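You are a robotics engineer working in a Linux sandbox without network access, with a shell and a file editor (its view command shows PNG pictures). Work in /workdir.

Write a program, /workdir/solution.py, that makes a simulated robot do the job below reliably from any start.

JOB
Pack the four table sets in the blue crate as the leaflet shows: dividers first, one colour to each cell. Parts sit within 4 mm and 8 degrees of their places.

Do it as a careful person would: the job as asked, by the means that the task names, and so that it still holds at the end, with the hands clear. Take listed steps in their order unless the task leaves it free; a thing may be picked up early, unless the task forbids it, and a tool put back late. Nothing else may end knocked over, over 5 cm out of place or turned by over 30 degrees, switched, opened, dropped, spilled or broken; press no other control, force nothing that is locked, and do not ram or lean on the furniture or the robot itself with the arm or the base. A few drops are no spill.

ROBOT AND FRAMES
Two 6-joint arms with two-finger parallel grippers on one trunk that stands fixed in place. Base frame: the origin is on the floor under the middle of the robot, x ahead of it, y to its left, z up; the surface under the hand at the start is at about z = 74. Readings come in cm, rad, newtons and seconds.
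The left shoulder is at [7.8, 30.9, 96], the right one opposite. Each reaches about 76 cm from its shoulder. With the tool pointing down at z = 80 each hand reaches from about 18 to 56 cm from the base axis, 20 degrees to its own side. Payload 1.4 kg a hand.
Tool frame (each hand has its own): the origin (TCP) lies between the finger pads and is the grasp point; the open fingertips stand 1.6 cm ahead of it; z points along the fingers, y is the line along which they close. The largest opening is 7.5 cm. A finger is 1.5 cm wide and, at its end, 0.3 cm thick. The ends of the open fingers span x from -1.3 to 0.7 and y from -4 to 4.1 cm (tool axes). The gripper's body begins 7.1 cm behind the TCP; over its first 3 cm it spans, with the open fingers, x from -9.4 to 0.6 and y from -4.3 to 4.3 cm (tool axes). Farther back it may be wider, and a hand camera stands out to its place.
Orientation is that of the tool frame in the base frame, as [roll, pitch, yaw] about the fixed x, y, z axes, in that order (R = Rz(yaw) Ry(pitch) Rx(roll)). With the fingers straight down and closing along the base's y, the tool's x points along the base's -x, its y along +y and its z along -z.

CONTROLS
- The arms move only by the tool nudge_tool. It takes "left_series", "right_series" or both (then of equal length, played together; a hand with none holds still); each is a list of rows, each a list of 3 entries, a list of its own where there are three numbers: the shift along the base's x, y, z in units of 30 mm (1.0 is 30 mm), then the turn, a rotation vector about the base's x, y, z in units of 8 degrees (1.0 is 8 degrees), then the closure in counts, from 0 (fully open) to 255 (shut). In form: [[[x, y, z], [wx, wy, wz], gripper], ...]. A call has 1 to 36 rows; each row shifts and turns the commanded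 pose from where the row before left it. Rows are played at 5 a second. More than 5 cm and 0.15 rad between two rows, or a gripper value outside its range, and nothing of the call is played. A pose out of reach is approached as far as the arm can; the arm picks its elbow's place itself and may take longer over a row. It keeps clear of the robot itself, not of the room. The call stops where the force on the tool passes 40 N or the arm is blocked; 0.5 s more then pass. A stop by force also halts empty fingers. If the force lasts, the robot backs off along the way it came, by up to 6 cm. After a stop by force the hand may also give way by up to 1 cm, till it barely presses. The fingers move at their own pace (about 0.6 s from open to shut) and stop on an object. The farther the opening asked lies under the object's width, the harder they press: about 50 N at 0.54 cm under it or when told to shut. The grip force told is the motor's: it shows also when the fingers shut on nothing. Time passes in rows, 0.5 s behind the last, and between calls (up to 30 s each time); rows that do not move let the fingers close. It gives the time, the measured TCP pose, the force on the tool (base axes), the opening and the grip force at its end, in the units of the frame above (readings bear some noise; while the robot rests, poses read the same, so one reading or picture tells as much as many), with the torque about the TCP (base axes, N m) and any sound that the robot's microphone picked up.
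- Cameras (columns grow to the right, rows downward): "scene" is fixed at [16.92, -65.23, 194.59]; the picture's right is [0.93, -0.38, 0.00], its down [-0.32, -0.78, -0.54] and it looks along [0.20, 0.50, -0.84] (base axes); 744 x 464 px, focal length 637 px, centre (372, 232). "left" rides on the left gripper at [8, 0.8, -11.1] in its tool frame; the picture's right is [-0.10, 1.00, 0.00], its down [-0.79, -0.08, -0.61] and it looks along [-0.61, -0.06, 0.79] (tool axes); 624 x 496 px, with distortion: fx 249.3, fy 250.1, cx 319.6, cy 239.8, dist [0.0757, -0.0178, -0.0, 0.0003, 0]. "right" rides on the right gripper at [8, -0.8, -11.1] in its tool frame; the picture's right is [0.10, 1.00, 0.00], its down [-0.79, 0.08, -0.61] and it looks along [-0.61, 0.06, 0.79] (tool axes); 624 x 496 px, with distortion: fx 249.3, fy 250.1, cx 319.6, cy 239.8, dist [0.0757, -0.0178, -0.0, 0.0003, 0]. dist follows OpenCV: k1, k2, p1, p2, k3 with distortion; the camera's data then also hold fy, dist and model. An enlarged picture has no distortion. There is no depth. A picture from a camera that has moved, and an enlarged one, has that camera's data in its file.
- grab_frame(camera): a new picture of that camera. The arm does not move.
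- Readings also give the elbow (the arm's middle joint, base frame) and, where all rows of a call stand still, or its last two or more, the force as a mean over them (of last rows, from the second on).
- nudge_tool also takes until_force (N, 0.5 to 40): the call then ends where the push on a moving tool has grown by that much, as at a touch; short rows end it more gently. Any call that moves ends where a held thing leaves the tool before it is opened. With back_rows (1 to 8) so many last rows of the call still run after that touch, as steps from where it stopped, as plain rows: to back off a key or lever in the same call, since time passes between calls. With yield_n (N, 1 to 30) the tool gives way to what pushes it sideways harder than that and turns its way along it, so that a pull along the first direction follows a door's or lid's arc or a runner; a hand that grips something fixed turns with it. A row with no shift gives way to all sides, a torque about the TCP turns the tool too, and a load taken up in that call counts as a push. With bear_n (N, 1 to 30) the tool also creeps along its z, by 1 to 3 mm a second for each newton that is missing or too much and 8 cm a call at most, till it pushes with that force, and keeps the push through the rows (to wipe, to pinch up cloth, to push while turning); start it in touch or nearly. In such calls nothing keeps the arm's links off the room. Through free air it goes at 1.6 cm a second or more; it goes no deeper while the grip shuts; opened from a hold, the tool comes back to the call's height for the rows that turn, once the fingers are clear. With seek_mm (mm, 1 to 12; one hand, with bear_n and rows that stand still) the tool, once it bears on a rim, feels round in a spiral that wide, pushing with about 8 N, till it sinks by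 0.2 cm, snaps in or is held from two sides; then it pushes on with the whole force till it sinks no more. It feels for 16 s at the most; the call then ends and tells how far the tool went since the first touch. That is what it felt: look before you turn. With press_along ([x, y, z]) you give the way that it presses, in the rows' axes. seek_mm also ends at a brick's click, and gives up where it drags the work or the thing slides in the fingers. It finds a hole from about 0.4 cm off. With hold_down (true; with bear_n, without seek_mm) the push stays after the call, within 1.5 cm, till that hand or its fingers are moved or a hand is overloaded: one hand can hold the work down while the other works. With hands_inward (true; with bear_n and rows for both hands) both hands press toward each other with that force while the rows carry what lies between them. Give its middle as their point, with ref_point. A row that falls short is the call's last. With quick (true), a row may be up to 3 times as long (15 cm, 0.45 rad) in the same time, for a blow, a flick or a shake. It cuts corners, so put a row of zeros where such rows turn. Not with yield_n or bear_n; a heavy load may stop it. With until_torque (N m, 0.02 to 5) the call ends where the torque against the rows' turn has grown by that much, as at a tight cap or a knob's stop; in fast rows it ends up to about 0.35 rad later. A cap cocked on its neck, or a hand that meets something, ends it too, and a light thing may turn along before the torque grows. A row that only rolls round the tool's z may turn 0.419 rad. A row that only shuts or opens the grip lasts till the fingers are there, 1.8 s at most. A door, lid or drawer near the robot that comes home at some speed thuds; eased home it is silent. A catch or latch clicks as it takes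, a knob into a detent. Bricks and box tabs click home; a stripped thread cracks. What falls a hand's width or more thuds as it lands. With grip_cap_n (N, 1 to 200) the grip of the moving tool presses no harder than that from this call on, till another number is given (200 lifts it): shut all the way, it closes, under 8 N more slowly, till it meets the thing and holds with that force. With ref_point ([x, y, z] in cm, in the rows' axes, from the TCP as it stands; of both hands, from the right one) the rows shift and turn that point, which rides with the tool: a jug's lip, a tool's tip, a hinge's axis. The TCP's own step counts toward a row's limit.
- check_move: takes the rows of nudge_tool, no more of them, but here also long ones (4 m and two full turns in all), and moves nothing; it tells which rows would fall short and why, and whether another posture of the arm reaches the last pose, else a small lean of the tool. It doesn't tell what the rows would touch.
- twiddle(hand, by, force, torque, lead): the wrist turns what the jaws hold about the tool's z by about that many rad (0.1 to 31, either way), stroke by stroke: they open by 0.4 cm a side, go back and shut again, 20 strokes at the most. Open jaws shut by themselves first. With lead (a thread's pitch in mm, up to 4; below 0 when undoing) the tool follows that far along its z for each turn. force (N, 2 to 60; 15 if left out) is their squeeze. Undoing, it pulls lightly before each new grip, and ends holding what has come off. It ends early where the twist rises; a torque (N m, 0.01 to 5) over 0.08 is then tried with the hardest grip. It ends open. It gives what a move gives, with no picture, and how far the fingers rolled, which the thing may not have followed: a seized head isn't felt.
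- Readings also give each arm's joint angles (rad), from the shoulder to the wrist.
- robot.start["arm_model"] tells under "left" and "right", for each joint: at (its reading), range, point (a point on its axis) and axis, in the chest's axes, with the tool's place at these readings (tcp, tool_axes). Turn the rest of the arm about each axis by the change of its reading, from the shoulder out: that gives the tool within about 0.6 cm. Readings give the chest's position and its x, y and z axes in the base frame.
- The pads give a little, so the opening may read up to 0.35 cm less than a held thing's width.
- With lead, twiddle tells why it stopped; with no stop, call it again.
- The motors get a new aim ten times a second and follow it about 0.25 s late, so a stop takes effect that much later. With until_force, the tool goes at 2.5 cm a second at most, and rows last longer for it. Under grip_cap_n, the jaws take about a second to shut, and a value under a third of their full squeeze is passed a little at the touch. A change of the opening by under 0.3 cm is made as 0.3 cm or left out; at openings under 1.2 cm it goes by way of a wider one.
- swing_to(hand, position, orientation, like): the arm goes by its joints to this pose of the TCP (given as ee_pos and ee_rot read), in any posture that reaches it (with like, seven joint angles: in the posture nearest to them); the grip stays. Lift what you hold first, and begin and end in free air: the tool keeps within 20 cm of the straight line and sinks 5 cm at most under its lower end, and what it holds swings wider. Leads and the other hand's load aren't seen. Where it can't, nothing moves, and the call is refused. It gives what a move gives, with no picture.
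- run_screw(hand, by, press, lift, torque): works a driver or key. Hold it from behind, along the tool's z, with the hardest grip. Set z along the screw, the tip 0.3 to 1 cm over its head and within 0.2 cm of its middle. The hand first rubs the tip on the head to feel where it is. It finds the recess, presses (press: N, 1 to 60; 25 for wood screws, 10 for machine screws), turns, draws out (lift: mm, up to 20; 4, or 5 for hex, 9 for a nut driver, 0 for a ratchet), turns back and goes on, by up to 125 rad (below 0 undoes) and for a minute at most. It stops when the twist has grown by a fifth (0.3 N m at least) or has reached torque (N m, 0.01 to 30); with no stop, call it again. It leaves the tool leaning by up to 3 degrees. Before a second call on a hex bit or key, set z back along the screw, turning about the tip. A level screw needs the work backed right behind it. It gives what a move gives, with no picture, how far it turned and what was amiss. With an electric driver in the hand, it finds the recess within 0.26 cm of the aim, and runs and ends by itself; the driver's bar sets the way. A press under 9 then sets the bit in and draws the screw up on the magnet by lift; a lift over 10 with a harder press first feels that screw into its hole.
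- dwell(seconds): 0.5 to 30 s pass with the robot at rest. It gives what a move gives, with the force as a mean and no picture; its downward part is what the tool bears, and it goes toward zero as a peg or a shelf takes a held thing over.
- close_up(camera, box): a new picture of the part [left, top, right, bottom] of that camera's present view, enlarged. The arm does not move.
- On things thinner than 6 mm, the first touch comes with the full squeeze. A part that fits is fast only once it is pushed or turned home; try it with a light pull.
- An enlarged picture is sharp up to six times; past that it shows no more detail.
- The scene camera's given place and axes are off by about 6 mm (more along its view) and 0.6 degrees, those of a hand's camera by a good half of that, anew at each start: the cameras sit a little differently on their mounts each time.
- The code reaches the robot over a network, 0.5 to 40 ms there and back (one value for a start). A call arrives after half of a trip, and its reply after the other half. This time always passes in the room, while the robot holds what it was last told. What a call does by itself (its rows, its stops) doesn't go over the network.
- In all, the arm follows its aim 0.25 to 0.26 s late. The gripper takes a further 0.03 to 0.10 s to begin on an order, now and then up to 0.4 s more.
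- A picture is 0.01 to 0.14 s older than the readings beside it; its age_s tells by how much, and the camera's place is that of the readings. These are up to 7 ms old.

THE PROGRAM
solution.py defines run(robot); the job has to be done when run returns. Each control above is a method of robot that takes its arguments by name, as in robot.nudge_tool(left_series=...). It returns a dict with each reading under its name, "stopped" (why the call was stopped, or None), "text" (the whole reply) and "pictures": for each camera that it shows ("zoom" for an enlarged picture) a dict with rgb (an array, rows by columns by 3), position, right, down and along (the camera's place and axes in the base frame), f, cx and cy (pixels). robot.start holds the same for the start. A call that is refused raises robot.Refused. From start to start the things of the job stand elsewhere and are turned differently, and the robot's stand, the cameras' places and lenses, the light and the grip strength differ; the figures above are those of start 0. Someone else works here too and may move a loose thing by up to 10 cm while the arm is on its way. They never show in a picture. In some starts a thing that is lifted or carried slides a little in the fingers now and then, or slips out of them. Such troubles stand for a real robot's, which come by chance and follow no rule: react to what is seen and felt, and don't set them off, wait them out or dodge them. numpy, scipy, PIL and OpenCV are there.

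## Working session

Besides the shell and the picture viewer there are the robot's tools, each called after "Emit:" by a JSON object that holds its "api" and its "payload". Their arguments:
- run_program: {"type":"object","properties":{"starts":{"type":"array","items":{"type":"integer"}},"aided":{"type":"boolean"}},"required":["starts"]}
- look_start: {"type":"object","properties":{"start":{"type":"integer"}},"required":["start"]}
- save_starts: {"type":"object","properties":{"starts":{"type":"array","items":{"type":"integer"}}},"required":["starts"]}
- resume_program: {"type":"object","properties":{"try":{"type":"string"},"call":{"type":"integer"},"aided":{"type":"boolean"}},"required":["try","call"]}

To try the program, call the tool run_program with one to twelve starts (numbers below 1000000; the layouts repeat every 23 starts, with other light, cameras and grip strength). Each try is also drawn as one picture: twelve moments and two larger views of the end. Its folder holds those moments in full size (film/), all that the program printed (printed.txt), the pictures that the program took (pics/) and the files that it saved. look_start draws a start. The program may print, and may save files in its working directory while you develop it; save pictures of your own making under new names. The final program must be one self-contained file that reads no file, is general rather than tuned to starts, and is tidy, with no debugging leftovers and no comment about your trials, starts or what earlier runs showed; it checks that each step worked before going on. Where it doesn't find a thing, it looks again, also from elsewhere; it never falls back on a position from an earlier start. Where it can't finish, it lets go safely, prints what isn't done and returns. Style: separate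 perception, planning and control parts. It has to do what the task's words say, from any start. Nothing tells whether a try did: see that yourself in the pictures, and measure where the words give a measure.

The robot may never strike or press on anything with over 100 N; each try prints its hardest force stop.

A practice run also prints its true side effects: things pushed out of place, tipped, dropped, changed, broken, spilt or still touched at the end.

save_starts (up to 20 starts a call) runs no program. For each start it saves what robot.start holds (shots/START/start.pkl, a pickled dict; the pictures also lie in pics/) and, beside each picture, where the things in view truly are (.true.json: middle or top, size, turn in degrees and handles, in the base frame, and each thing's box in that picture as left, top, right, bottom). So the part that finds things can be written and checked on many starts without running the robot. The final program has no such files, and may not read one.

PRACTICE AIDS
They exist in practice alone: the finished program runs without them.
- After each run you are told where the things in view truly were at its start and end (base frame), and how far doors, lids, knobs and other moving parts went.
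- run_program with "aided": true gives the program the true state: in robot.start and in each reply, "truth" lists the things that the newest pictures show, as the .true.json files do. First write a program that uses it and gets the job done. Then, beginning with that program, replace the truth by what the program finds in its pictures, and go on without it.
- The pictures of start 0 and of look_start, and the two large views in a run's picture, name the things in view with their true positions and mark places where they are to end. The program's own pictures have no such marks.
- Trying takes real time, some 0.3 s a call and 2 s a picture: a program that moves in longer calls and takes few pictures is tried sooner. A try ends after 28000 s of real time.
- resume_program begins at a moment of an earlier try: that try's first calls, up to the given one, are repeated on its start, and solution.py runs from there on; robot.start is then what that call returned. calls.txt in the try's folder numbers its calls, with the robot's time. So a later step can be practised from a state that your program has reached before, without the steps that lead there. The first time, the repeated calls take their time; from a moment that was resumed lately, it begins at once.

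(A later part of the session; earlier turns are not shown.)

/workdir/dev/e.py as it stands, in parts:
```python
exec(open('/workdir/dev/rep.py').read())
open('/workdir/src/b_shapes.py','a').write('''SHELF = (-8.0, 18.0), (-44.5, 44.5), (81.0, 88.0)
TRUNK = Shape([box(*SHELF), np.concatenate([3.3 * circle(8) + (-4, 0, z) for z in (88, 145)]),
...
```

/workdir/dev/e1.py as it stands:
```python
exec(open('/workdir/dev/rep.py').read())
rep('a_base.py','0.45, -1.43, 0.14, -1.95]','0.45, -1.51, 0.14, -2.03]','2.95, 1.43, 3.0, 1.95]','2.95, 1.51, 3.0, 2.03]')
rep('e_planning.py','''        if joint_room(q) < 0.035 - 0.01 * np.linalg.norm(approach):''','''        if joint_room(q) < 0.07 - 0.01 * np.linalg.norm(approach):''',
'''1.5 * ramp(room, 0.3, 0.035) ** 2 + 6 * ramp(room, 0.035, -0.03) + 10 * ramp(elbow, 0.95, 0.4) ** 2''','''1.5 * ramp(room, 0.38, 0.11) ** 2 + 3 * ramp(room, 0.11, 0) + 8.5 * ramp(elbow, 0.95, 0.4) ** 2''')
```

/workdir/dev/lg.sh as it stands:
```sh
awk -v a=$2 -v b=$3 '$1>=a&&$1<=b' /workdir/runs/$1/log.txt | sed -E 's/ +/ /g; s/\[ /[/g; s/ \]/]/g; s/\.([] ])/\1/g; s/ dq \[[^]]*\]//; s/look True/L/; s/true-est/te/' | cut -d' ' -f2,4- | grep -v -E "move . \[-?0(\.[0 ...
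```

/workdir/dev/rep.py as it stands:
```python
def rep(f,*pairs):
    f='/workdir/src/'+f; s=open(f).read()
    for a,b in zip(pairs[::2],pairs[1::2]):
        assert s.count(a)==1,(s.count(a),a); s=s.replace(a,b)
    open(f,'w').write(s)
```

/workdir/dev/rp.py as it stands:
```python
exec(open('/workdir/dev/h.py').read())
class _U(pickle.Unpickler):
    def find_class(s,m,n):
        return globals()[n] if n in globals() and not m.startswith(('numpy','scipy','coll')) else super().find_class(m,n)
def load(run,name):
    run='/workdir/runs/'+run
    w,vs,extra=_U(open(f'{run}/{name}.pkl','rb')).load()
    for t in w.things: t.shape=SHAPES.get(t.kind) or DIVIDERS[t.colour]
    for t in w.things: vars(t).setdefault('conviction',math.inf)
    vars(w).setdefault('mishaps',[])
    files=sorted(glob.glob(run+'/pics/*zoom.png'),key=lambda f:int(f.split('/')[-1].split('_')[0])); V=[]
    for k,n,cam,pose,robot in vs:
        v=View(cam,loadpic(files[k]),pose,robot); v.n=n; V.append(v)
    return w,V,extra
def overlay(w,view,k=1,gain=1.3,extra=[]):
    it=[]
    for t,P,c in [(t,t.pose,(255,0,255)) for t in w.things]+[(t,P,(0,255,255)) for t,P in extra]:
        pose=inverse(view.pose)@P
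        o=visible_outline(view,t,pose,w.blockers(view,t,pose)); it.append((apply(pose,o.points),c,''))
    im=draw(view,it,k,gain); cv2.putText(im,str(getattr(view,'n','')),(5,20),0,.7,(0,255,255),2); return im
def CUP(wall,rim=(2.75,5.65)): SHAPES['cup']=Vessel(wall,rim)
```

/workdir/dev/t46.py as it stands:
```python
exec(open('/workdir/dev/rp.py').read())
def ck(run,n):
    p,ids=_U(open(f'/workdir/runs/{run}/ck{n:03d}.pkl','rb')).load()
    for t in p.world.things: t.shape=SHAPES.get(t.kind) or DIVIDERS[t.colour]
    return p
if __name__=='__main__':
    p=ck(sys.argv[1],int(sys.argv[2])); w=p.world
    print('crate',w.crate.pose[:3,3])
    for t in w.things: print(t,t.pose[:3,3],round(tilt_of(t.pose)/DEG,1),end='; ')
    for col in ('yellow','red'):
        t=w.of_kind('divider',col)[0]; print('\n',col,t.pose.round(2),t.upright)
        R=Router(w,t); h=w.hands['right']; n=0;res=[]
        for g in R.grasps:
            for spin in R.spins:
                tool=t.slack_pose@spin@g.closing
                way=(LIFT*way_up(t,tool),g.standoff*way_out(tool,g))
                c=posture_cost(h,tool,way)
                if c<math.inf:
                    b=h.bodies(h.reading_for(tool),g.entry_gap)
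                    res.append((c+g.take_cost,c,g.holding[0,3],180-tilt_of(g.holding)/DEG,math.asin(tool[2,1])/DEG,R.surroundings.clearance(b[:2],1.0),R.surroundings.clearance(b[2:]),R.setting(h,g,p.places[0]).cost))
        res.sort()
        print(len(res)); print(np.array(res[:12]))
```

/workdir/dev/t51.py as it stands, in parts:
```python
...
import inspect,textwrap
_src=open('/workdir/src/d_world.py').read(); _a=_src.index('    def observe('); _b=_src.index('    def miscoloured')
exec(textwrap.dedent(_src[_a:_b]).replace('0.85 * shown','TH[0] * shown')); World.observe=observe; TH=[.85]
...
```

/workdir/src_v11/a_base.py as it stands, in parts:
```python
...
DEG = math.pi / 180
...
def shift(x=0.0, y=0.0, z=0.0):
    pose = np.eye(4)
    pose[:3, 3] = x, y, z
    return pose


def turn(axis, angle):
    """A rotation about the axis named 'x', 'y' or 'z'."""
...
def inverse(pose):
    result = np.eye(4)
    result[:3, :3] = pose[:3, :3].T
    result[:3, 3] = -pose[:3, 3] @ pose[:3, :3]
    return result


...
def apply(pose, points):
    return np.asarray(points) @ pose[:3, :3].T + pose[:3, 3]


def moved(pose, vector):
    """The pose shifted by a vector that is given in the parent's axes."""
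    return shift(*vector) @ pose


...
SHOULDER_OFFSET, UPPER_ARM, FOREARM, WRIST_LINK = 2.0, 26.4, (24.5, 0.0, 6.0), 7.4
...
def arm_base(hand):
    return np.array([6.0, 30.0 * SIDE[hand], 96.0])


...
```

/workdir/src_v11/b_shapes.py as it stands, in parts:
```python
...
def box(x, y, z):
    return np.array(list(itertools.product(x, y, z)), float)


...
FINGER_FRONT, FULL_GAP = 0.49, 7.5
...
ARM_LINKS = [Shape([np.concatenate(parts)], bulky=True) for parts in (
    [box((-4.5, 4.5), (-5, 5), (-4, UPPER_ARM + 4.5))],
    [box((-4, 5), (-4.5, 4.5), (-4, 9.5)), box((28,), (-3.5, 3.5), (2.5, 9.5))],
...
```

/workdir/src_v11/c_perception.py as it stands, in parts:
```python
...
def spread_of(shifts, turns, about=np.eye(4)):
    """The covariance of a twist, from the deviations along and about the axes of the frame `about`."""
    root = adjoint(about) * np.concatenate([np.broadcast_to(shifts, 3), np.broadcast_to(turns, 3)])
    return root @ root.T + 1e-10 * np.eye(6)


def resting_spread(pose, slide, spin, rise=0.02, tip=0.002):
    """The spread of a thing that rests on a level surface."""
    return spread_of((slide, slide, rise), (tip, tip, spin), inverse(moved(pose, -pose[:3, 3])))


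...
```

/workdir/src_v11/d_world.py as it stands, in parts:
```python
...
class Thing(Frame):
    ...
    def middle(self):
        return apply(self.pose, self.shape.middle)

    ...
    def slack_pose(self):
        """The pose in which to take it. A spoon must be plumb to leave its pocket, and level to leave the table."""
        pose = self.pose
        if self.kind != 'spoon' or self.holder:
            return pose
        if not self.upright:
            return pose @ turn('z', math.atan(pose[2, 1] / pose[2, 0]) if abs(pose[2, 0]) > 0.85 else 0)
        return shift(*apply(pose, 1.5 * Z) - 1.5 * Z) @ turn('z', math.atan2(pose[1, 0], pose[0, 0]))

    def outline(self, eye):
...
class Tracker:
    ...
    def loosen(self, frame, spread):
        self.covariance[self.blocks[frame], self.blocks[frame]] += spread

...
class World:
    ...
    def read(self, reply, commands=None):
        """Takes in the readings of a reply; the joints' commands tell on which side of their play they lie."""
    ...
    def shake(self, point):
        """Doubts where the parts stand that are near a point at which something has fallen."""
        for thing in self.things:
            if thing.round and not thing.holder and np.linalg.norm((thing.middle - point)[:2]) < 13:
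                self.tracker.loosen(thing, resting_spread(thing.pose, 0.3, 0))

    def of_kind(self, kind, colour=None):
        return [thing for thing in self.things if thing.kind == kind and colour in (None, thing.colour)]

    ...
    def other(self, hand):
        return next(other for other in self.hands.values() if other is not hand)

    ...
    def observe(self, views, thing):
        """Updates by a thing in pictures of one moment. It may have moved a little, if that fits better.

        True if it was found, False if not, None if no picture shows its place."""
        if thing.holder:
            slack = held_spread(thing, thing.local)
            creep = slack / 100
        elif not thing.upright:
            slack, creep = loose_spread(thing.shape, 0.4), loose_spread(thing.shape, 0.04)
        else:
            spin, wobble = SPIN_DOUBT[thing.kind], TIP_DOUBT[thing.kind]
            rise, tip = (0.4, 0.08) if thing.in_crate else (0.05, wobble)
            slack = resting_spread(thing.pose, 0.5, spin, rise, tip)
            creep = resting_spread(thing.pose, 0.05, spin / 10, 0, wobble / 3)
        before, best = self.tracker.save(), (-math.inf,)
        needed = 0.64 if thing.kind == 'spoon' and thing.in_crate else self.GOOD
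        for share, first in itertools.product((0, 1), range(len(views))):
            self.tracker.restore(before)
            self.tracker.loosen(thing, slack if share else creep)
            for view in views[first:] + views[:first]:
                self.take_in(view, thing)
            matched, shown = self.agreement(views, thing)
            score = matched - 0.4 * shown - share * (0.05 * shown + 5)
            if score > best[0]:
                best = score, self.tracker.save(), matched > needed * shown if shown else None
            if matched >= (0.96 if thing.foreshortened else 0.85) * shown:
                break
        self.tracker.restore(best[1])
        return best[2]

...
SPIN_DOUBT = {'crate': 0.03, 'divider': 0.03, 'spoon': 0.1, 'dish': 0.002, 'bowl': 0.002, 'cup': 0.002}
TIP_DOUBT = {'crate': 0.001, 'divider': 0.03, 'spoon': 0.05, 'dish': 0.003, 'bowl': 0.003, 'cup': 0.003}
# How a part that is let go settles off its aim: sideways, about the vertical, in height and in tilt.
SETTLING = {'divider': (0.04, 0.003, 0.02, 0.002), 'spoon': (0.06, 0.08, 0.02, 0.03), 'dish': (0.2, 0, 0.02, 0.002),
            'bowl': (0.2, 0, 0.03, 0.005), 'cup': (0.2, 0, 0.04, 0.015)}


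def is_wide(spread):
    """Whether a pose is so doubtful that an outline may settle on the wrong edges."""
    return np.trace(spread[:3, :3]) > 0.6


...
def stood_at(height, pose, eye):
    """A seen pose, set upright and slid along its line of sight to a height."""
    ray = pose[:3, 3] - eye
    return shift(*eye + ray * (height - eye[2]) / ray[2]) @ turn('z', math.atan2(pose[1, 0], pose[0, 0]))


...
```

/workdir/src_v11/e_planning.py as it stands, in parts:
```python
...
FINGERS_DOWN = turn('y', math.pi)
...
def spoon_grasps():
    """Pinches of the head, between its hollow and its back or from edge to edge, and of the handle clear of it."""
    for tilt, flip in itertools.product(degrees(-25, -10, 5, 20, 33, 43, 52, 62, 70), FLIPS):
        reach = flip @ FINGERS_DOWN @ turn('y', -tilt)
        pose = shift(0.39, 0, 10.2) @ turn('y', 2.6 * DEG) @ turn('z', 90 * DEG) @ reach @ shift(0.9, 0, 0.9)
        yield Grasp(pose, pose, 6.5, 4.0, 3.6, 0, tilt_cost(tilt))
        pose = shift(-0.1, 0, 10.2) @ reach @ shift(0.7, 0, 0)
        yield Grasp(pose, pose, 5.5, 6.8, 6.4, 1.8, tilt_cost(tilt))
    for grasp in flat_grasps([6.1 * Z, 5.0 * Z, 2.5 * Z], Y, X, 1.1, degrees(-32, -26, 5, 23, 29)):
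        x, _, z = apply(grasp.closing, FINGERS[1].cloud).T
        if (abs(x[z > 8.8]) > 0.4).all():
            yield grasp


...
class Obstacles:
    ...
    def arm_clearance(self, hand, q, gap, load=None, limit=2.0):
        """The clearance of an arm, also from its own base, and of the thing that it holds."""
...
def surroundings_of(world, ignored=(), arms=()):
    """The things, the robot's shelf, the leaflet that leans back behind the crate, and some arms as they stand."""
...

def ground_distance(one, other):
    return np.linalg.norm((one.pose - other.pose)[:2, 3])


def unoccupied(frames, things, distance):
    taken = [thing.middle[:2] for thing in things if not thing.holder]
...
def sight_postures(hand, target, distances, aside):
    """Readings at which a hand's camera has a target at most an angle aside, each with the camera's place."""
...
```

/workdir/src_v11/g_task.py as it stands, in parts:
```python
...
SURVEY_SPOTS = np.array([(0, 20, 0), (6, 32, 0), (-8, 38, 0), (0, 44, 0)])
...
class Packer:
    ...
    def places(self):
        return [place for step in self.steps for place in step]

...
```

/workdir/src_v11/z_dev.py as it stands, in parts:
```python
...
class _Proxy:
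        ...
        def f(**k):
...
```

```bash
cd /workdir && python3 - <<'E'
exec(open('/workdir/dev/rep.py').read())
rep('c_perception.py','''def resting_spread(pose, slide, spin, rise=0.02, tip=0.002):
    """The spread of a thing that rests on a level surface."""
    return spread_of((slide, slide, rise), (tip, tip, spin), inverse(moved(pose, -pose[:3, 3])))
''','''def resting_spread(pose, slide, spin, rise=0.02, tip=0.002):
    """The spread of a thing that rests on a level surface; tip may differ about its x and its y."""
    return spread_of((slide, slide, rise), (*np.broadcast_to(tip, 2), spin), inverse(pose) @ plumb(pose, pose[:3, 3]))
''')
rep('d_world.py','''        return shift(*apply(pose, 1.5 * Z) - 1.5 * Z) @ turn('z', math.atan2(pose[1, 0], pose[0, 0]))
''','''        return plumb(pose, apply(pose, 1.5 * Z) - 1.5 * Z)
''','''    return shift(*eye + ray * (height - eye[2]) / ray[2]) @ turn('z', math.atan2(pose[1, 0], pose[0, 0]))
''','''    return plumb(pose, eye + ray * (height - eye[2]) / ray[2])
''',"spin, wobble = SPIN_DOUBT[thing.kind], TIP_DOUBT[thing.kind]","spin, wobble = SPIN_DOUBT[thing.kind], np.array(TIP_DOUBT[thing.kind])",
"""TIP_DOUBT = {'crate': 0.001, 'divider': 0.03, 'spoon': 0.05, 'dish'""","""# A spoon stands square on the width of its handle, and leans against its pocket only toward its back or its hollow.
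TIP_DOUBT = {'crate': 0.001, 'divider': 0.03, 'spoon': (0.003, 0.05), 'dish'""",
"""SETTLING = {'divider': (0.04, 0.003, 0.02, 0.002), 'spoon': (0.06, 0.08, 0.02, 0.03), 'dish': (0.2, 0, 0.02, 0.002),
            'bowl': (0.2, 0, 0.03, 0.005), 'cup': (0.2, 0, 0.04, 0.015)}""","""SETTLING = {'divider': (0.04, 0.003, 0.02, 0.002), 'spoon': (0.06, 0.08, 0.02, (0.008, 0.03)),
            'dish': (0.2, 0, 0.02, 0.002), 'bowl': (0.2, 0, 0.03, 0.005), 'cup': (0.2, 0, 0.04, 0.015)}""")
rep('e_planning.py','''        reach = flip @ FINGERS_DOWN @ turn('y', -tilt)
        pose = shift(0.39, 0, 10.2) @ turn('y', 2.6 * DEG) @ turn('z', 90 * DEG) @ reach @ shift(0.9, 0, 0.9)
''','''        reach, cant = flip @ FINGERS_DOWN @ turn('y', -tilt), (0.9 + 1.7 * math.cos(tilt)) * DEG
        pose = shift(0.39, 0, 10.2) @ turn('y', cant) @ turn('z', 90 * DEG) @ reach @ shift(0.9, 0, 0.9)
''')
E
grep -n "^def " src/a_base.py; grep -n "def moved" -A4 src/a_base.py;  grep -n "def tilt_of" -A4 src/a_base.py; sh dev/lg.sh 033_start244 1 46 170
```

```text
35:def shift(x=0.0, y=0.0, z=0.0):
41:def turn(axis, angle):
51:def inverse(pose):
58:def from_twist(twist):
64:def rotation_vector(matrix):
72:def twist_between(start, end):
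77:def apply(pose, points):
81:def moved(pose, vector):
86:def unit(vectors):
90:def ramp(value, zero, one):
94:def tilt_of(pose):
111:def arm_base(hand):
115:def link_frames(hand, q):
125:def tool_at(hand, q):
129:def joints_for(hand, tool):
150:def joint_room(q):
155:def within_limits(q):
161:def gravity_torques(hand, q):
176:def tool_jacobian(hand, q):
81:def moved(pose, vector):
82-    """The pose shifted by a vector that is given in the parent's axes."""
83-    return shift(*vector) @ pose
84-
85-
94:def tilt_of(pose):
95-    return math.acos(min(1.0, max(-1.0, pose[2, 2])))
96-
97-
98-# ------------------------------------------------------------------------------------------------------
5 move r [-12.42 -31.88 5.09] miss [1.2 1.8 -2] F [3 -3 3] 7.49
6 move l [-7.91 10.98 2.78] miss [2.6 -2.6 -1.5] F [4 2 4] 7.49
9 move l [35.58 -34.45 -4.25] miss [0.1 0.1 -1.3] F [-5 0 -1] 7.49
10 look None l:111/117
12 move l [-15.86 -8.26 3.64] miss [-1.6 0.3 -1.1] F [-4 5 -4] 7.49
13 look None l:128/134
14 move l [-4.07 1.38 -4.77] miss [0 0.6 -2.9] F [3 -4 1] 7.49
15 look None l:139/146
16 look None s:169/172
18 move l [6.92 20.75 6.79] miss [-0.4 -0.7 -0.5] F [-5 -1 -4] 7.49
19 look None l:142/148
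20 move l [-0.44 5.73 -0.58] miss [-0.1 -0.9 -0.7] F [6 -1 4] 7.49
21 look None l:55/55
22 move l [-3.74 -1.19 1.68] miss [-0.5 -0.5 -1.6] F [-5 3 -4] 7.49
23 look None l:38/39
24 move l [3.04 3.57 -2.75] miss [0.1 -1.5 -0.5] F [5 -1 2] 7.49
25 look None l:43/43
26 look None s:35/37
27 move l [-21.45 12.99 1.28] miss [-0.9 -0.4 -1.8] F [1 -1 -4] 7.49
28 move r [33.27 47.66 -7.09] miss [0.1 -1 -2] F [-9 -1 -1] 7.49
29 look None r:110/114
30 move r [-16.9 4.14 7.1] miss [0.1 0.3 -1.5] F [-4 -6 -4] 7.49
31 look None r:134/141
32 move r [-3.78 -12.4 4.58] miss [-0.2 -0.3 -3.3] F [5 1 3] 7.49
33 look None r:174/175
34 look None s:175/176
36 look None s:69/72
36 FOUND 12 gdis0 [52.4 35.7 74.4] gdis1 [39.9 35.6 74.4] wdis2 [39.7 49.1 74.4] wdis3 [52.3 49.3 74.4] gcup4 [62.8 38 74.4] gcup5 [62.8 45.9 74.4] wcup6 [62.7 53.8 74.4]
37 look None s:67/70
37 FOUND 12 MISSING {('divider', 'red'): 1, ('bowl', 'green'): 1, ('bowl', 'white'): 2, ('spoon', 'green'): 2, ('spoon', 'white'): 1}
38 look None s:69/75
38 FOUND 12 MISSING {('divider', 'red'): 1, ('bowl', 'green'): 1, ('bowl', 'white'): 2, ('spoon', 'green'): 2, ('spoon', 'white'): 1}
39 move r [-12.51 -39.5 -3.58] miss [0.7 1.6 -2.2] F [-1 4 -5] 7.49
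40 move l [23.72 -19.45 0.39] miss [-2 -0.2 7.5] F [0 2 4] 7.49
41 look None l:0/0
42 move l [-11.91 5.14 8.66] miss [0.5 -0.2 -0.6] F [0 3 -4] 7.49
43 look None l:110/116
44 look None s:52/53
44 FOUND 12 MISSING {('divider', 'red'): 1, ('bowl', 'green'): 1, ('bowl', 'white'): 2, ('spoon', 'green'): 2, ('spoon', 'white'): 1}
45 look None s:127/130
45 FOUND 12 MISSING {('divider', 'red'): 1, ('bowl', 'green'): 1, ('bowl', 'white'): 2, ('spoon', 'green'): 2, ('spoon', 'white'): 1}
46 move l [4.08 -16.91 -7.81] miss [-0.4 0.4 -0] F [0 -1 3] 7.49
46 PICK ydiv9 right cost 2.9 [62.04 -19.3 74.4] off -5.2 tilt 35 lean -7 elbow 0.85
```

```bash
cd /workdir && python3 - <<'E'
exec(open('/workdir/dev/rep.py').read())
rep('a_base.py','''def unit(vectors):''','''def plumb(pose, origin):
    """The upright pose at an origin that faces the same way."""
    return shift(*origin) @ turn('z', math.atan2(pose[1, 0], pose[0, 0]))


def unit(vectors):''')
E
sh dev/build.sh; cat dev/h.py | head -8; cat > dev/t59.py <<'E'
exec(open('/workdir/dev/t46.py').read().split("if __name__")[0])
p=ck('033_start244',45); w=p.world; h=w.hands['right']
print(h.errors*1000); print(h.reading, h.pose, h.parent.local, w.crate.pose)
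S=surroundings_of(w)
for spot in w.crate.pose[:3,3]+SURVEY_SPOTS*(1,-1,1):
    o=sight_postures(h,spot,(29,58),14*DEG); print(spot,len(o),np.array([S.arm_clearance(h,q,FULL_GAP,limit=4) for q,_ in o[:12]]))
print(p.scout.used['right'])
E
python3 dev/t59.py; sed -n 30,40p runs/033_start244/calls.txt | cut -c1-200
```

```text
2799 solution.py
import sys,glob,json,pickle,time,os
os.environ['OMP_NUM_THREADS']='1';os.environ['OPENBLAS_NUM_THREADS']='1'
for _f in sorted(glob.glob('/workdir/'+os.environ.get('SRC','src')+'/[a-y]_*.py')): exec(compile(open(_f).read(),_f,'exec'))
np.set_printoptions(precision=2,suppress=True,linewidth=170)
def undist(p):
    p=dict(p)
    if p.get('dist') is not None:
        K=np.array([[p['f'],0,p['cx']],[0,p['fy'],p['cy']],[0,0,1]]);K2=K.copy();K2[1,1]=p['f']
[[  1.71  -8.4    3.14 105.11 -10.    -5.88]
 [  4.84  -0.12   0.29   1.12  -1.36  -1.39]
 [  0.     1.29  -0.48  -0.08  13.17   0.  ]
 [ -2.21  -1.04  -0.85  -0.64  -1.17  -1.18]
 [  1.36  -2.43  -1.92  -1.37  -0.49  -0.19]]
[-1.05 -0.25  1.95  0.95  1.56 -0.  ] [[ -0.45   0.86   0.24  21.3 ]
 [  0.79   0.51  -0.33 -51.86]
 [ -0.4    0.04  -0.91  99.86]
 [  0.     0.     0.     1.  ]] [[ 1.    0.   -0.03  5.23]
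 [-0.    1.    0.   -0.35]
 [ 0.03 -0.    1.   -1.53]
 [ 0.    0.    0.    1.  ]] [[ 1.   -0.01  0.   49.83]
 [ 0.01  1.   -0.   12.05]
 [-0.    0.    1.   73.95]
 [ 0.    0.    0.    1.  ]]
[49.83 -7.95 73.95] 199 [2.14 2.13 1.9  0.79 1.31 0.87 1.29 1.7  2.68 2.86 2.97 1.91]
[ 55.83 -19.95  73.95] 222 [1.81 2.98 2.14 1.02 0.98 2.64 1.72 2.28 3.12 2.58 0.76 2.86]
[ 41.83 -25.95  73.95] 135 [ 2.98  1.11  0.98  1.12  2.31  3.03 -2.03  2.58  0.99  1.79  2.68  1.13]
[ 49.83 -31.95  73.95] 167 [ 1.11  1.95  1.5   0.76  2.04  2.53  0.8   2.92  2.27 -0.76  2.23  2.7 ]
[array([0.19, 0.83, 1.12, 0.96, 0.86, 1.66]), array([ 0.77, -0.01,  1.9 ,  0.49,  1.8 ,  0.58]), array([ 0.03, -0.28,  2.15,  0.67,  0.75,  0.94])]
30 59.8 s nudge_tool
31 59.8 s close_up
32 64.0 s nudge_tool
33 64.0 s close_up
34 64.0 s close_up
35 64.1 s close_up
36 64.4 s close_up
37 70.4 s close_up
38 71.4 s close_up
39 76.8 s nudge_tool
40 80.6 s nudge_tool
```

```bash
cd /workdir && python3 - <<'E'
exec(open('/workdir/dev/rep.py').read())
rep('b_shapes.py','''[box((-4.5, 4.5), (-5, 5), (-4, UPPER_ARM + 4.5))]''','''[box((-4.5, 4.5), (-5, 5), (6, UPPER_ARM + 4.5))]''')
E
python3 dev/t59.py | tail -5; cat > dev/t60.py <<'E'
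exec(open('/workdir/dev/t46.py').read().split("if __name__")[0])
for r in sorted(glob.glob('/workdir/runs/02[89]*')+glob.glob('/workdir/runs/03[03]*')):
    cks=sorted(int(f.split('ck')[-1][:-4]) for f in glob.glob(r+'/ck*.pkl'))
    if len(cks)<4: continue
    p=ck(r.split('/')[-1],cks[3]); w=p.world; S=surroundings_of(w); out=[]
    for n,h in w.hands.items():
        o=sight_postures(h,w.crate.middle,(36,65),25*DEG)[:80]
        out+=[n[0],(h.errors[0]*1000).round().astype(int),apply(h.parent.local,arm_base(n))-arm_base(n),np.mean([S.arm_clearance(h,q,FULL_GAP,limit=4)>3.5 for q,_ in o]).round(2)]
    print(r[-3:],*out)
E
python3 dev/t60.py
```

```text
[49.83 -7.95 73.95] 199 [4.   4.   4.   4.   1.82 4.   3.08 4.   4.   4.   4.   4.  ]
[ 55.83 -19.95  73.95] 222 [4.   4.   4.   4.   0.98 4.   4.   4.   4.   4.   0.76 4.  ]
[ 41.83 -25.95  73.95] 135 [ 4.    4.    0.98  4.    3.99  4.   -2.03  4.    4.    4.    4.    1.13]
[ 49.83 -31.95  73.95] 167 [ 4.    4.    4.    0.76  4.    4.    4.    4.    4.   -0.76  4.    3.62]
[array([0.19, 0.83, 1.12, 0.96, 0.86, 1.66]), array([ 0.77, -0.01,  1.9 ,  0.49,  1.8 ,  0.58]), array([ 0.03, -0.28,  2.15,  0.67,  0.75,  0.94])]
184 l [ -6   3  -3  10 -23 -19] [ 0.1  -0.   -0.57] 0.7 r [-2 11 16 -2 -6 27] [ 0.2  -0.08  0.04] 0.76
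187 l [ -6  18   0  37 -24  10] [ 0.85  0.09 -0.34] 0.7 r [  0  -3   7 -29  -7  53] [-0.44 -0.32  0.24] 0.72
189 l [-2 14  0 55 -8 22] [ 1.63  0.13 -0.43] 0.76 r [  3  14  12   8  26 -18] [ 0.57  0.46 -0.3 ] 0.98
193 l [   4  -10   -1   58   17 -106] [ 1.42 -0.67 -0.3 ] 0.72 r [ -5   1 -11 -22 -13  42] [-1.   -0.31 -0.48] 0.74
199 l [ -9  14  -3 -33 -46   7] [-0.6   0.37 -0.02] 0.57 r [-11  21  -8  20 -27  43] [ 0.32 -0.32 -0.25] 0.82
201 l [-12   9  11 -15 -25  -6] [-0.1  -0.12  0.08] 0.7 r [-12   6   8  54 -29 -47] [ 1.44 -0.02 -0.38] 0.88
203 l [  4   2   0  56  10 -17] [ 1.38 -0.31 -0.46] 0.71 r [ 10   2  -8 -70  29  27] [-2.01 -0.02  0.05] 0.79
206 l [  1   4  -8 -57   0 -35] [-1.44 -0.11 -0.1 ] 0.59 r [  4  21   0  19   0 -41] [ 0.77 -0.03 -0.16] 0.85
190 l [ 3  6  1 21 14 17] [ 0.36 -0.18 -0.64] 0.78 r [ 15  15   5 -29  31 -26] [-0.12  0.08  0.78] 0.8
196 l [  9 -24   0   3  26  31] [-0.12 -0.27 -1.04] 0.59 r [  6  22   2 -24  -5   8] [-0.1  -0.22 -0.06] 0.8
197 l [ 0  6  3  0 10 -9] [ 0.05 -0.34 -0.41] 0.64 r [-11  11  10  -4 -41  27] [ 0.24 -0.37  0.1 ] 0.85
200 l [ -5  16  -5 -50 -19 -39] [-1.47 -0.05 -0.08] 0.65 r [ -4  14  -1 -45 -12   2] [-1.22 -0.12 -0.02] 0.95
208 l [ -4   4   5  52 -19 -19] [ 1.55  0.19 -0.47] 0.68 r [  8  16   1  27  34 -76] [ 0.87  0.65 -0.31] 0.94
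210 l [ -7  10  -8  48 -19   2] [ 1.03 -0.01 -0.44] 0.71 r [  0   9  -2 -32  -7  51] [-0.69 -0.25  0.61] 0.71
212 l [-2 13 -4 53 -9 25] [ 1.35  0.22 -0.51] 0.76 r [  1  21  14   0  21 -16] [0.35 0.31 0.05] 0.98
214 l [ 9 11  8 16 19 35] [ 0.55  0.31 -0.45] 0.69 r [ -3  20   0  36  10 -21] [ 0.67  0.51 -0.23] 0.99
216 l [ 15   8  22  31  38 -94] [ 1.47 -0.78  0.11] 0.74 r [ -3  10  -1 -35 -13  43] [-0.75 -0.24 -0.16] 0.74
218 l [  1  18  10  67  -4 -15] [ 1.96  0.03 -0.85] 0.79 r [ -7  -9  23 -87 -29  29] [-1.44 -0.23 -0.01] 0.96
220 l [ 3 10  2  1 11 -9] [ 0.24 -0.27 -0.25] 0.66 r [-13  12   4  -3 -37  31] [ 0.21 -0.32  0.11] 0.85
223 l [ -8 -14 -11 -35 -18 -44] [-1.45 -0.18 -1.69] 0.66 r [ -1  28   3 -66  -6  -7] [-1.42  0.1   0.35] 0.98
225 l [12  1 -5 71 30 67] [ 1.78  0.14 -0.16] 0.71 r [  7  11   1 -79  29  52] [-1.71 -0.2   0.28] 0.72
227 l [ -1  11  -2 -63  10  29] [-1.4   0.11 -0.04] 0.56 r [ 16  23 -11  75  30 -38] [ 1.63  0.29 -0.38] 0.99
232 l [  1   6   4 -61   8  -7] [-1.19 -0.16  0.15] 0.71 r [  5  11  10  51  15 -12] [ 1.63  0.12 -0.11] 0.86
234 l [ 10  25   7 -15  27  61] [-0.14 -0.12  0.39] 0.69 r [15 24 -1 -6 35 73] [-0.11 -0.46  0.14] 0.95
237 l [ 4 16  0 22 17 39] [ 0.61 -0.02 -0.09] 0.68 r [  5  21  11  19   9 -26] [1.04 0.23 0.03] 0.99
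240 l [ 4 -2 -9 22 15 66] [ 0.26  0.17 -0.48] 0.79 r [ 2  3 -2 -4 14 10] [-0.06  0.09 -0.06] 0.8
241 l [  0  14   5  78  -5 -20] [ 2.21  0.02 -0.7 ] 0.79 r [ -3  26   5 -97 -17  32] [-2.12 -0.24  0.22] 0.95
244 l [  7 -10  27  79  40  -7] [ 2.5  -0.5  -0.43] 0.81 r [  5  19 -10  87  -3 -11] [ 2.   -0.22 -0.42] 0.9
246 l [ -7  15  -3 -49 -15 -34] [-1.33 -0.26  0.01] 0.66 r [  3  16 -12 -31  -8  -2] [-0.96 -0.59 -0.1 ] 0.95
250 l [ -2  -3  -2 -54   9  26] [-1.42 -0.12 -0.42] 0.57 r [  9  19  11  45  21 -26] [ 1.57  0.14 -0.21] 0.99
```

```bash
cd /workdir && cat > dev/t61.py <<'E'
exec(open('/workdir/dev/t46.py').read().split("if __name__")[0])
r='/workdir/runs/'+sys.argv[1]
for c in sorted(int(f.split('ck')[-1][:-4]) for f in glob.glob(r+'/ck*.pkl'))[4:]:
    p=ck(sys.argv[1],c); w=p.world; out=[]
    for q in p.places[2:14]:
        t=[t for t in w.of_kind(q.kind) if ground_distance(t,q)<3]
        out.append('%5.1f%5.1f%5.1f'%tuple(10*(inverse(q.pose)@t[0].pose)[:3,3]) if t else ' '*15)
    print('%4d'%c,' |'.join(out[int(k)+4*j] for k in sys.argv[2:] for j in range(3)))
E
python3 dev/t61.py 033_start244 0 2 3; sh dev/lg.sh 033_start244 805 816 200
```

```text
 239                 |                |                |                |                |                |  0.1 -0.1 -0.0 |                |               
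 271                 |                |                |  0.3  0.3 -0.0 |                |                |  0.4 -0.4  0.2 |                |               
 290  -0.6  0.3 -0.0 |                |                |  0.5  0.4 -0.0 |                |                |  0.4 -0.4  0.2 |                |               
 315  -0.8  0.5  0.2 |                |                |  0.5  0.4  0.1 |                |                |  0.5 -0.3  0.1 |                |               
 340  -1.0  0.4  0.1 |                |                |  0.3  0.5  0.0 |                |                |  0.3 -0.2  0.1 |  0.2  1.2  0.1 |               
 375  -1.1  0.4  0.1 |                |                |  0.1  0.7 -0.1 |  1.4  0.5  0.2 |                |  0.5 -0.4  0.1 |  0.3  1.2  0.1 |               
 401  -1.2  0.3  0.1 | -0.3  0.7  0.2 |                |  0.3  0.7 -0.1 |  1.3  0.7  0.2 |                |  0.5 -0.4  0.0 |  0.4  1.3  0.1 |               
 431  -1.2  0.5  0.1 | -0.3  0.6  0.1 |                |  0.1  0.6 -0.0 |  1.2  0.8  0.2 |  0.3 -2.1  0.2 |  0.5 -0.5  0.1 |  0.4  1.3  0.3 |               
 455  -1.2  0.5  0.1 | -0.3  0.7  0.1 |                |  0.2  0.5 -0.1 |  1.4  0.8  0.2 |  0.7 -2.1  0.1 |  0.2 -0.4  0.1 |  0.6  1.4  0.5 |  0.8  2.2  0.5
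 478  -0.7  0.2  0.1 | -0.3  1.0  0.1 |  2.1  2.6  0.2 |  0.3  0.6 -0.1 |  1.6  0.8  0.1 |  0.4 -1.9  0.0 |  0.6 -0.7  0.0 |  0.5  1.5  0.4 |  1.4  1.6  0.3
 500  -0.8  0.5  0.1 |  0.1  0.5  0.3 |  2.0  2.9  0.3 |  0.4  0.7 -0.1 |  1.6  0.7  0.2 |  0.3 -1.9  0.2 |  0.5 -0.8  0.1 |  0.3  1.5  0.5 |  1.3  0.8  0.5
 528  -0.7  0.5  0.1 | -2.1  1.6  0.3 |  1.0  3.7  0.5 |  0.3  0.7 -0.1 |  1.5  0.7  0.3 |  0.3 -2.0  0.2 |  0.5 -0.8  0.2 |  0.2  1.6  0.6 |  1.2  0.6  0.6
 552  -0.8  0.3  0.1 | -2.1  2.1  0.3 |  0.3  2.1  0.3 |  0.4  0.7 -0.1 |  1.5  0.7  0.3 |  0.3 -2.0  0.2 |  0.5 -0.8  0.2 |  0.2  1.5  0.6 |  1.2  0.4  0.7
 581  -0.7  0.2  0.1 | -2.5  2.3  0.3 |  0.0  1.8  0.2 |  0.4  0.7 -0.1 |  1.6  0.6  0.3 |  0.4 -2.1  0.2 |  0.5 -0.8  0.2 |  0.2  1.4  0.7 |  1.2  0.5  0.7
 641  -1.0  0.4  0.1 | -2.7  2.4  0.4 | -0.5  2.0  0.5 |  0.3  0.7 -0.0 |  1.4  0.6  0.3 |  0.3 -2.0  0.3 |  0.5 -0.6  0.2 |  0.0  1.4  0.7 |  1.2  0.6  0.7
 707  -1.1  0.5  0.1 | -2.9  2.5  0.4 | -0.6  2.0  0.4 |  0.2  0.9  0.0 |  1.3  0.7  0.3 |  0.2 -1.9  0.4 |  0.5 -0.5  0.2 | -0.1  1.4  0.7 |  1.2  0.6  0.7
 741  -1.1  0.6  0.1 | -2.9  2.7  0.4 | -0.6  2.1  0.5 |  0.1  0.8  0.1 |  1.3  0.7  0.4 |  0.3 -1.8  0.4 |  0.5 -0.5  0.2 | -0.0  1.5  0.6 |  1.2  0.7  0.7
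 805  -1.2  0.2  0.1 | -0.0 -0.2  0.2 |                |  0.0  0.7  0.1 |  1.2  0.6  0.4 |  0.3 -1.8  0.5 |  0.4 -0.5  0.2 | -0.0  1.4  0.6 |  1.2  0.6  0.7
 819  -1.3 -0.1  0.1 | -0.4 -0.6  0.3 |                |  0.0  0.7  0.1 |  1.2  0.6  0.4 |  0.3 -1.8  0.5 |  0.4 -0.5  0.2 | -0.0  1.4  0.6 |  1.2  0.6  0.7
 884  -1.3  0.1  0.1 |  0.4 -0.1  0.7 |  0.4  0.1  0.5 |  5.3 -1.2 -0.0 |  1.0  1.1  0.6 |  0.1 -1.4  0.6 |  0.4 -0.5  0.2 | -0.0  1.4  0.6 |  1.2  0.6  0.7
 968  -1.2  0.3  0.1 |  0.1 -0.3  0.5 |  0.2 -0.1  0.6 |  0.6 -1.3  0.1 |                |                |  0.4 -0.5  0.2 | -0.0  1.3  0.6 |  1.1  0.6  0.7
 995  -1.2  0.2  0.1 |  0.1 -0.2  0.5 |  0.4 -0.1  0.5 |  1.1 -0.8 -0.1 |  2.0 -1.1  0.3 |                |  0.4 -0.5  0.2 | -0.0  1.3  0.6 |  1.1  0.6  0.7
1017  -1.2  0.2  0.1 | -0.0 -0.2  0.5 |  0.4 -0.1  0.5 |  1.1 -1.1 -0.2 |  1.8 -1.2  0.3 |  2.1 -3.3  0.1 |  0.4 -0.6  0.2 | -0.0  1.3  0.6 |  1.1  0.6  0.7
1041  -1.1  0.3  0.1 | -0.1 -0.2  0.5 |  0.3 -0.1  0.5 |  1.0 -1.2 -0.2 |  1.8 -1.2  0.4 |  2.2 -1.7  0.2 |  0.4 -0.6  0.2 | -0.1  1.3  0.6 |  1.0  0.5  0.7
805 L l:62/66,66/66 r:69/84,64/64 | d [-0.7 0 0.2 0.1 -0.5 0] 
805 PLACED gbow16 [-0 -0.2 0.2] tilt 0.5 misfit 0.11 stag [-1.2 0.2] 
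805 PICK gcup4 left cost 0.1 [40 35.74 74.39] off -0.5 tilt 24 lean 0 elbow 2.33
807 move l [-12.22 21.9 0.58] miss [0.3 0.2 0.7] F [1 0 3] 7.49
808 L l:39/43,72/72 | d [-0.5 0.4 -0.1 0 -0.1 0] 
809 move l [-0.12 0.16 -3.73] miss [1.5 0.3 1.1] F [0 -1 4] 7.49
810 L l:29/30,66/72 | d [0.3 0.3 0 0.2 -0.2 0] 
812 move l [-0.25 -0.05 -0.54] miss [0.3 -0 0.3] F [-1 0 2] 7.49
813 grip 0 -> 5.53 52.0
814 move l [0.03 -0.02 6.53] miss [-2.9 -1.1 -2.9] F [-1 0 -6] 5.53
814 PUT gcup4 [6.47 6.47 1.7] cost 0.2 elbow 1.44
815 TEXT stopped in row 7 (left hand): the held thing left the tool; the commanded pose is now the measured one ['heard: thud', 'stopped in row 7 (left hand): the held thing left the tool; the command
815 SETBACK stopped in row 7 (left hand): the held thing left the tool; the commanded pose is now the measured one
```

```bash
cd /workdir && cat > dev/t62.py <<'E'
exec(open('/workdir/dev/rp.py').read())
r=sys.argv[1]; a,b=int(sys.argv[2]),int(sys.argv[3]); kind=sys.argv[4]; cx,cy=map(float,sys.argv[5:7]); last=None
for n in sorted(int(f.split('/w')[-1][:-4]) for f in glob.glob(f'/workdir/runs/{r}/w[0-9]*.pkl')):
    if not a<=n<=b: continue
    w,vs,ex=_U(open(f'/workdir/runs/{r}/w{n:03d}.pkl','rb')).load()
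    for t in w.of_kind(kind):
        p=(inverse(w.crate.pose)@t.pose)[:2,3]-(cx*6.475,cy*6.475)
        if np.linalg.norm(p)<2:
            B=w.tracker.blocks[t]; sd=np.sqrt(np.diag(w.tracker.covariance[B,B]))[:2]
            if last is None or np.linalg.norm(np.append(p,sd)-last)>0.04: print(n,[v[2][0] for v in vs],p*10,sd*10); last=np.append(p,sd)
E
python3 dev/t62.py 033_start244 805 950 dish -1 1; sh dev/lg.sh 033_start244 935 946 150
```

```text
805 ['l', 'r'] [0.05 0.68] [0.07 0.08]
822 ['l'] [0.03 0.66] [3. 3.]
824 ['l'] [ 5.24 -0.58] [0.38 0.38]
826 ['l'] [ 5.2  -0.98] [0.36 0.37]
942 ['l'] [ 1.2  -1.41] [1.68 0.5 ]
949 ['l'] [-1.39 -0.2 ] [5.93 3.22]
936 L l:50/53,65/65 r:43/44,72/72 | d [0.4 0.1 -0 0 0.1 -0] 
936 PLACED wbow12 [0.2 0.4 -0.1] tilt 0.2 misfit 0.12 stag [0 0] 
937 move r [13.6 -12.28 -14.94] miss [-0.6 -0.2 -0.1] F [-2 1 3] 7.49
937 PICK wdis2 left cost 2.6 [43.84 18.38 74.38] off 0.5 tilt 38 lean 6 elbow 2.20
939 move l [3.4 -26.67 -2.23] miss [1.6 -1.3 1.6] F [6 -3 -2] 1.89
940 L l:73/86,35/45 | d [-2.7 -3 -2.5 -0.2 -1.8 -0] 
941 move l [-0.39 0.35 -4.02] miss [2 -0.7 0.8] F [-1 -2 3] 1.89
942 look False l:73/82,13/35 | d [-0 -0 0 -0 -0 -0] 
944 move l [-0.36 0.18 -0.76] miss [2.5 -1.7 4.3] F [-3 1 6] 1.89
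945 move l [-0.21 0.1 -0.43] miss [2.1 -0.8 3.8] F [-2 0 7] 1.89
946 grip 0 -> 0.59 52.5
```

```bash
cd /workdir && python3 - <<'E'
exec(open('/workdir/dev/rep.py').read())
rep('d_world.py','''        """Doubts where the parts stand that are near a point at which something has fallen."""
        for thing in self.things:
            if thing.round and not thing.holder and np.linalg.norm((thing.middle - point)[:2]) < 13:
                self.tracker.loosen(thing, resting_spread(thing.pose, 0.3, 0))
''','''        """Doubts where the uncovered vessels stand that are near a point at which something has fallen."""
        vessels = [thing for thing in self.things if thing.round and not thing.holder]
        for thing in vessels:
            covered = any(ground_distance(other, thing) < 3 and other.middle[2] > thing.middle[2] for other in vessels)
            if not covered and math.dist(thing.middle[:2], point[:2]) < 13:
                self.tracker.loosen(thing, resting_spread(thing.pose, 0.3, 0))
''','''def is_wide(spread):''','''def ground_distance(one, other):
    return np.linalg.norm((one.pose - other.pose)[:2, 3])


def is_wide(spread):''')
rep('e_planning.py','''def ground_distance(one, other):
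    return np.linalg.norm((one.pose - other.pose)[:2, 3])


''','')
E
sh dev/lg.sh 033_start246 362 376 170;  sh dev/lg.sh 033_start246 386 400 170; sh dev/lg.sh 033_start246 410 420 170; sh dev/lg.sh 033_start244 466 478 170; sh dev/lg.sh 033_start244 490 500 170
```

```text
362 move l [-1.4 16.43 0.95] miss [0.2 0.9 -1.7] F [8 0 -1] 0.36
363 L l:76/88,53/54 | d [3 0.8 -3.1 1.4 -1.5 0.8] 
364 move l [-0.16 0.17 -5.23] miss [1.3 0.9 -0.3] F [-1 0 2] 0.36
367 L s:119/119,20/20 l:78/93,53/54 r:124/134,49/64 | d [-0.4 0.4 1 -0 -0.1 -0] 
369 move l [-0.37 0.01 -0.92] miss [-0.4 0.2 -0.3] F [0 0 1] 0.36
370 move l [0.24 -0 0.57] miss [-0.1 -0 -0.9] F [10 0 -3] 0.36
372 move l [-0.15 0 -0.36] miss [0.9 -0 -0] F [-2 -1 2] 0.36
373 grip 1.5 -> 1.44 0.1
374 move l [0.16 1.2 4.54] miss [1 0.3 1.7] F [0 -1 -4] 1.44
376 L l:88/91,65/65 r:136/147,71/72 | d [-0.2 3.6 -0.1 0.2 0.1 0] 
376 PLACED gbow15 [-0.7 3.5 -0] tilt 0.2 misfit 0.88 stag [-1.2 -0] 
376 PICK gbow15 left cost 0.0 [48.04 20.58 74.9] off -0.7 tilt 15 lean -14 elbow 1.84
386 move l [0.05 -0.01 6.49] miss [-3.8 0.3 -3.4] F [0 1 -6] 0.48
386 PUT gbow15 [-6.47 -6.47 0.9] cost 0.0 elbow 1.37
387 move l [3.11 1.36 0.73] miss [-0.7 0.6 -1.6] F [-11 -1 -2] 0.48
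388 L l:76/88,54/54 | d [2.5 -1.1 -4.5 0.5 -1.3 0.4] 
389 move l [-0.06 0.28 -5.07] miss [0 0.6 -0.4] F [0 -1 2] 0.48
392 L s:119/119,21/21 l:78/93,53/56 r:127/134,50/64 | d [-1.1 1.4 1.8 0.3 0.1 -0.1] 
393 move l [0.45 -0.17 -0.03] miss [1.1 0.6 -0.8] F [0 1 2] 0.48
396 move l [-0.39 0.01 -0.96] miss [-0.2 -0.2 0.6] F [-2 -1 2] 0.48
397 grip 1.5 -> 1.46 0.0
398 move l [0.19 1.17 4.55] miss [0.1 0.2 0.6] F [-1 -1 -4] 1.46
400 L l:85/89,65/65 r:133/145,71/72 | d [-3.1 3.5 -0.1 0.2 0.1 0] 
400 PLACED gbow15 [-3.7 3.5 -0.1] tilt 0.2 misfit 1.27 stag [-1.6 0.1] 
400 PICK gbow15 left cost 0.0 [47.73 20.57 74.9] off -0.7 tilt 15 lean -14 elbow 1.85
410 L l:75/87,54/55 | d [0.5 0.5 -3.4 1.3 -1.6 0.2] 
411 move l [0.15 0.19 -5.26] miss [0.5 0.5 -0.3] F [0 -1 2] 0.44
414 L s:119/119,22/22 l:76/91,54/56 r:127/134,50/64 | d [-0.7 0.5 0.9 -0.1 0.1 -0.1] 
415 move l [0.32 -0.07 -0.04] miss [-0 -0.6 0.1] F [-2 0 1] 0.44
416 move l [-0.36 0.01 -0.9] miss [0.8 -0.1 0.1] F [-1 -1 2] 0.44
417 grip 1.5 -> 1.56 0.1
418 move l [0.2 1.21 4.53] miss [1.2 0.4 1.1] F [-1 -1 -4] 1.56
420 L l:86/90,65/65 r:133/146,71/72 | d [-1.1 2.2 -0 0.3 -0.1 0] 
420 PLACED gbow15 [-2 2.2 -0] tilt 0.3 misfit 0.72 stag [-1.2 0.1] 
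420 PICK wcup10 left cost 4.4 [62.39 68.47 74.33] off 0.2 tilt 58 lean 0 elbow 0.75
466 move l [0.02 -0.02 6.54] miss [-5.6 -0.9 -3.9] F [-2 -1 -4] 5.63
466 PUT gcup4 [6.47 6.47 1.7] cost 0.7 elbow 1.11
467 move l [-5.77 -19.89 1.35] miss [-3.2 0.6 -1.6] F [-12 1 -1] 5.63
468 L l:76/86,111/145 | d [0.6 1.6 1.9 1.6 -0.8 0.4] 
469 move l [0.23 -0.27 -5.94] miss [-1.2 1.3 -1.8] F [-1 1 1] 5.63
472 L s:74/75,30/34 l:59/69,89/114 r:77/83,56/65 | d [0.3 -1.2 -0.6 -1.1 0.1 -0.3] 
473 move l [0.5 -0.05 0.05] miss [-0.1 0.3 0.2] F [-2 1 1] 5.63
474 move l [-0.17 0.02 -0.6] miss [0.6 -0.1 0.1] F [-3 0 2] 5.63
475 grip 6.8 -> 6.75 0.0
476 move l [0.11 -0.07 4.73] miss [-1.2 -0.1 1.6] F [-1 1 -4] 6.75
478 L l:84/101,68/72 r:92/98,65/70 | d [-2.3 2.3 0.2 0.7 0.6 0] 
478 PLACED gcup4 [2.1 2.6 0.2] tilt 0.9 misfit 0.73 stag [-0.3 1] 
478 PICK gcup4 left cost 0.6 [56.45 18.84 75.65] off -0.5 tilt 24 lean 0 elbow 1.24
490 move l [0.08 0.21 -5.42] miss [0 -0.3 -0.1] F [0 0 2] 5.49
493 L s:89/90,25/27 l:63/82,88/103 r:77/83,44/56 | d [-0.3 -0.2 0.5 -0.5 -0.5 -0] 
494 move l [0.41 -0.05 0.1] miss [-0.8 -0.4 -0] F [-1 0 2] 5.49
496 move l [-0.32 0.05 -1.2] miss [-0.1 -0.3 -0.7] F [-1 0 3] 5.49
497 grip 6.8 -> 6.83 0.2
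498 move l [0.07 0.1 4.73] miss [-1.3 0.6 -0.9] F [-2 -1 -4] 6.83
500 L l:75/93,70/72 r:88/95,58/62 | d [-1 3.1 0.3 0.2 -0.6 0] 
500 PLACED gcup4 [2 2.9 0.3] tilt 0.6 misfit 0.89 stag [0.1 0.5] 
500 PICK gcup4 left cost 0.6 [56.43 18.92 75.66] off -0.5 tilt 24 lean -0 elbow 1.12
```

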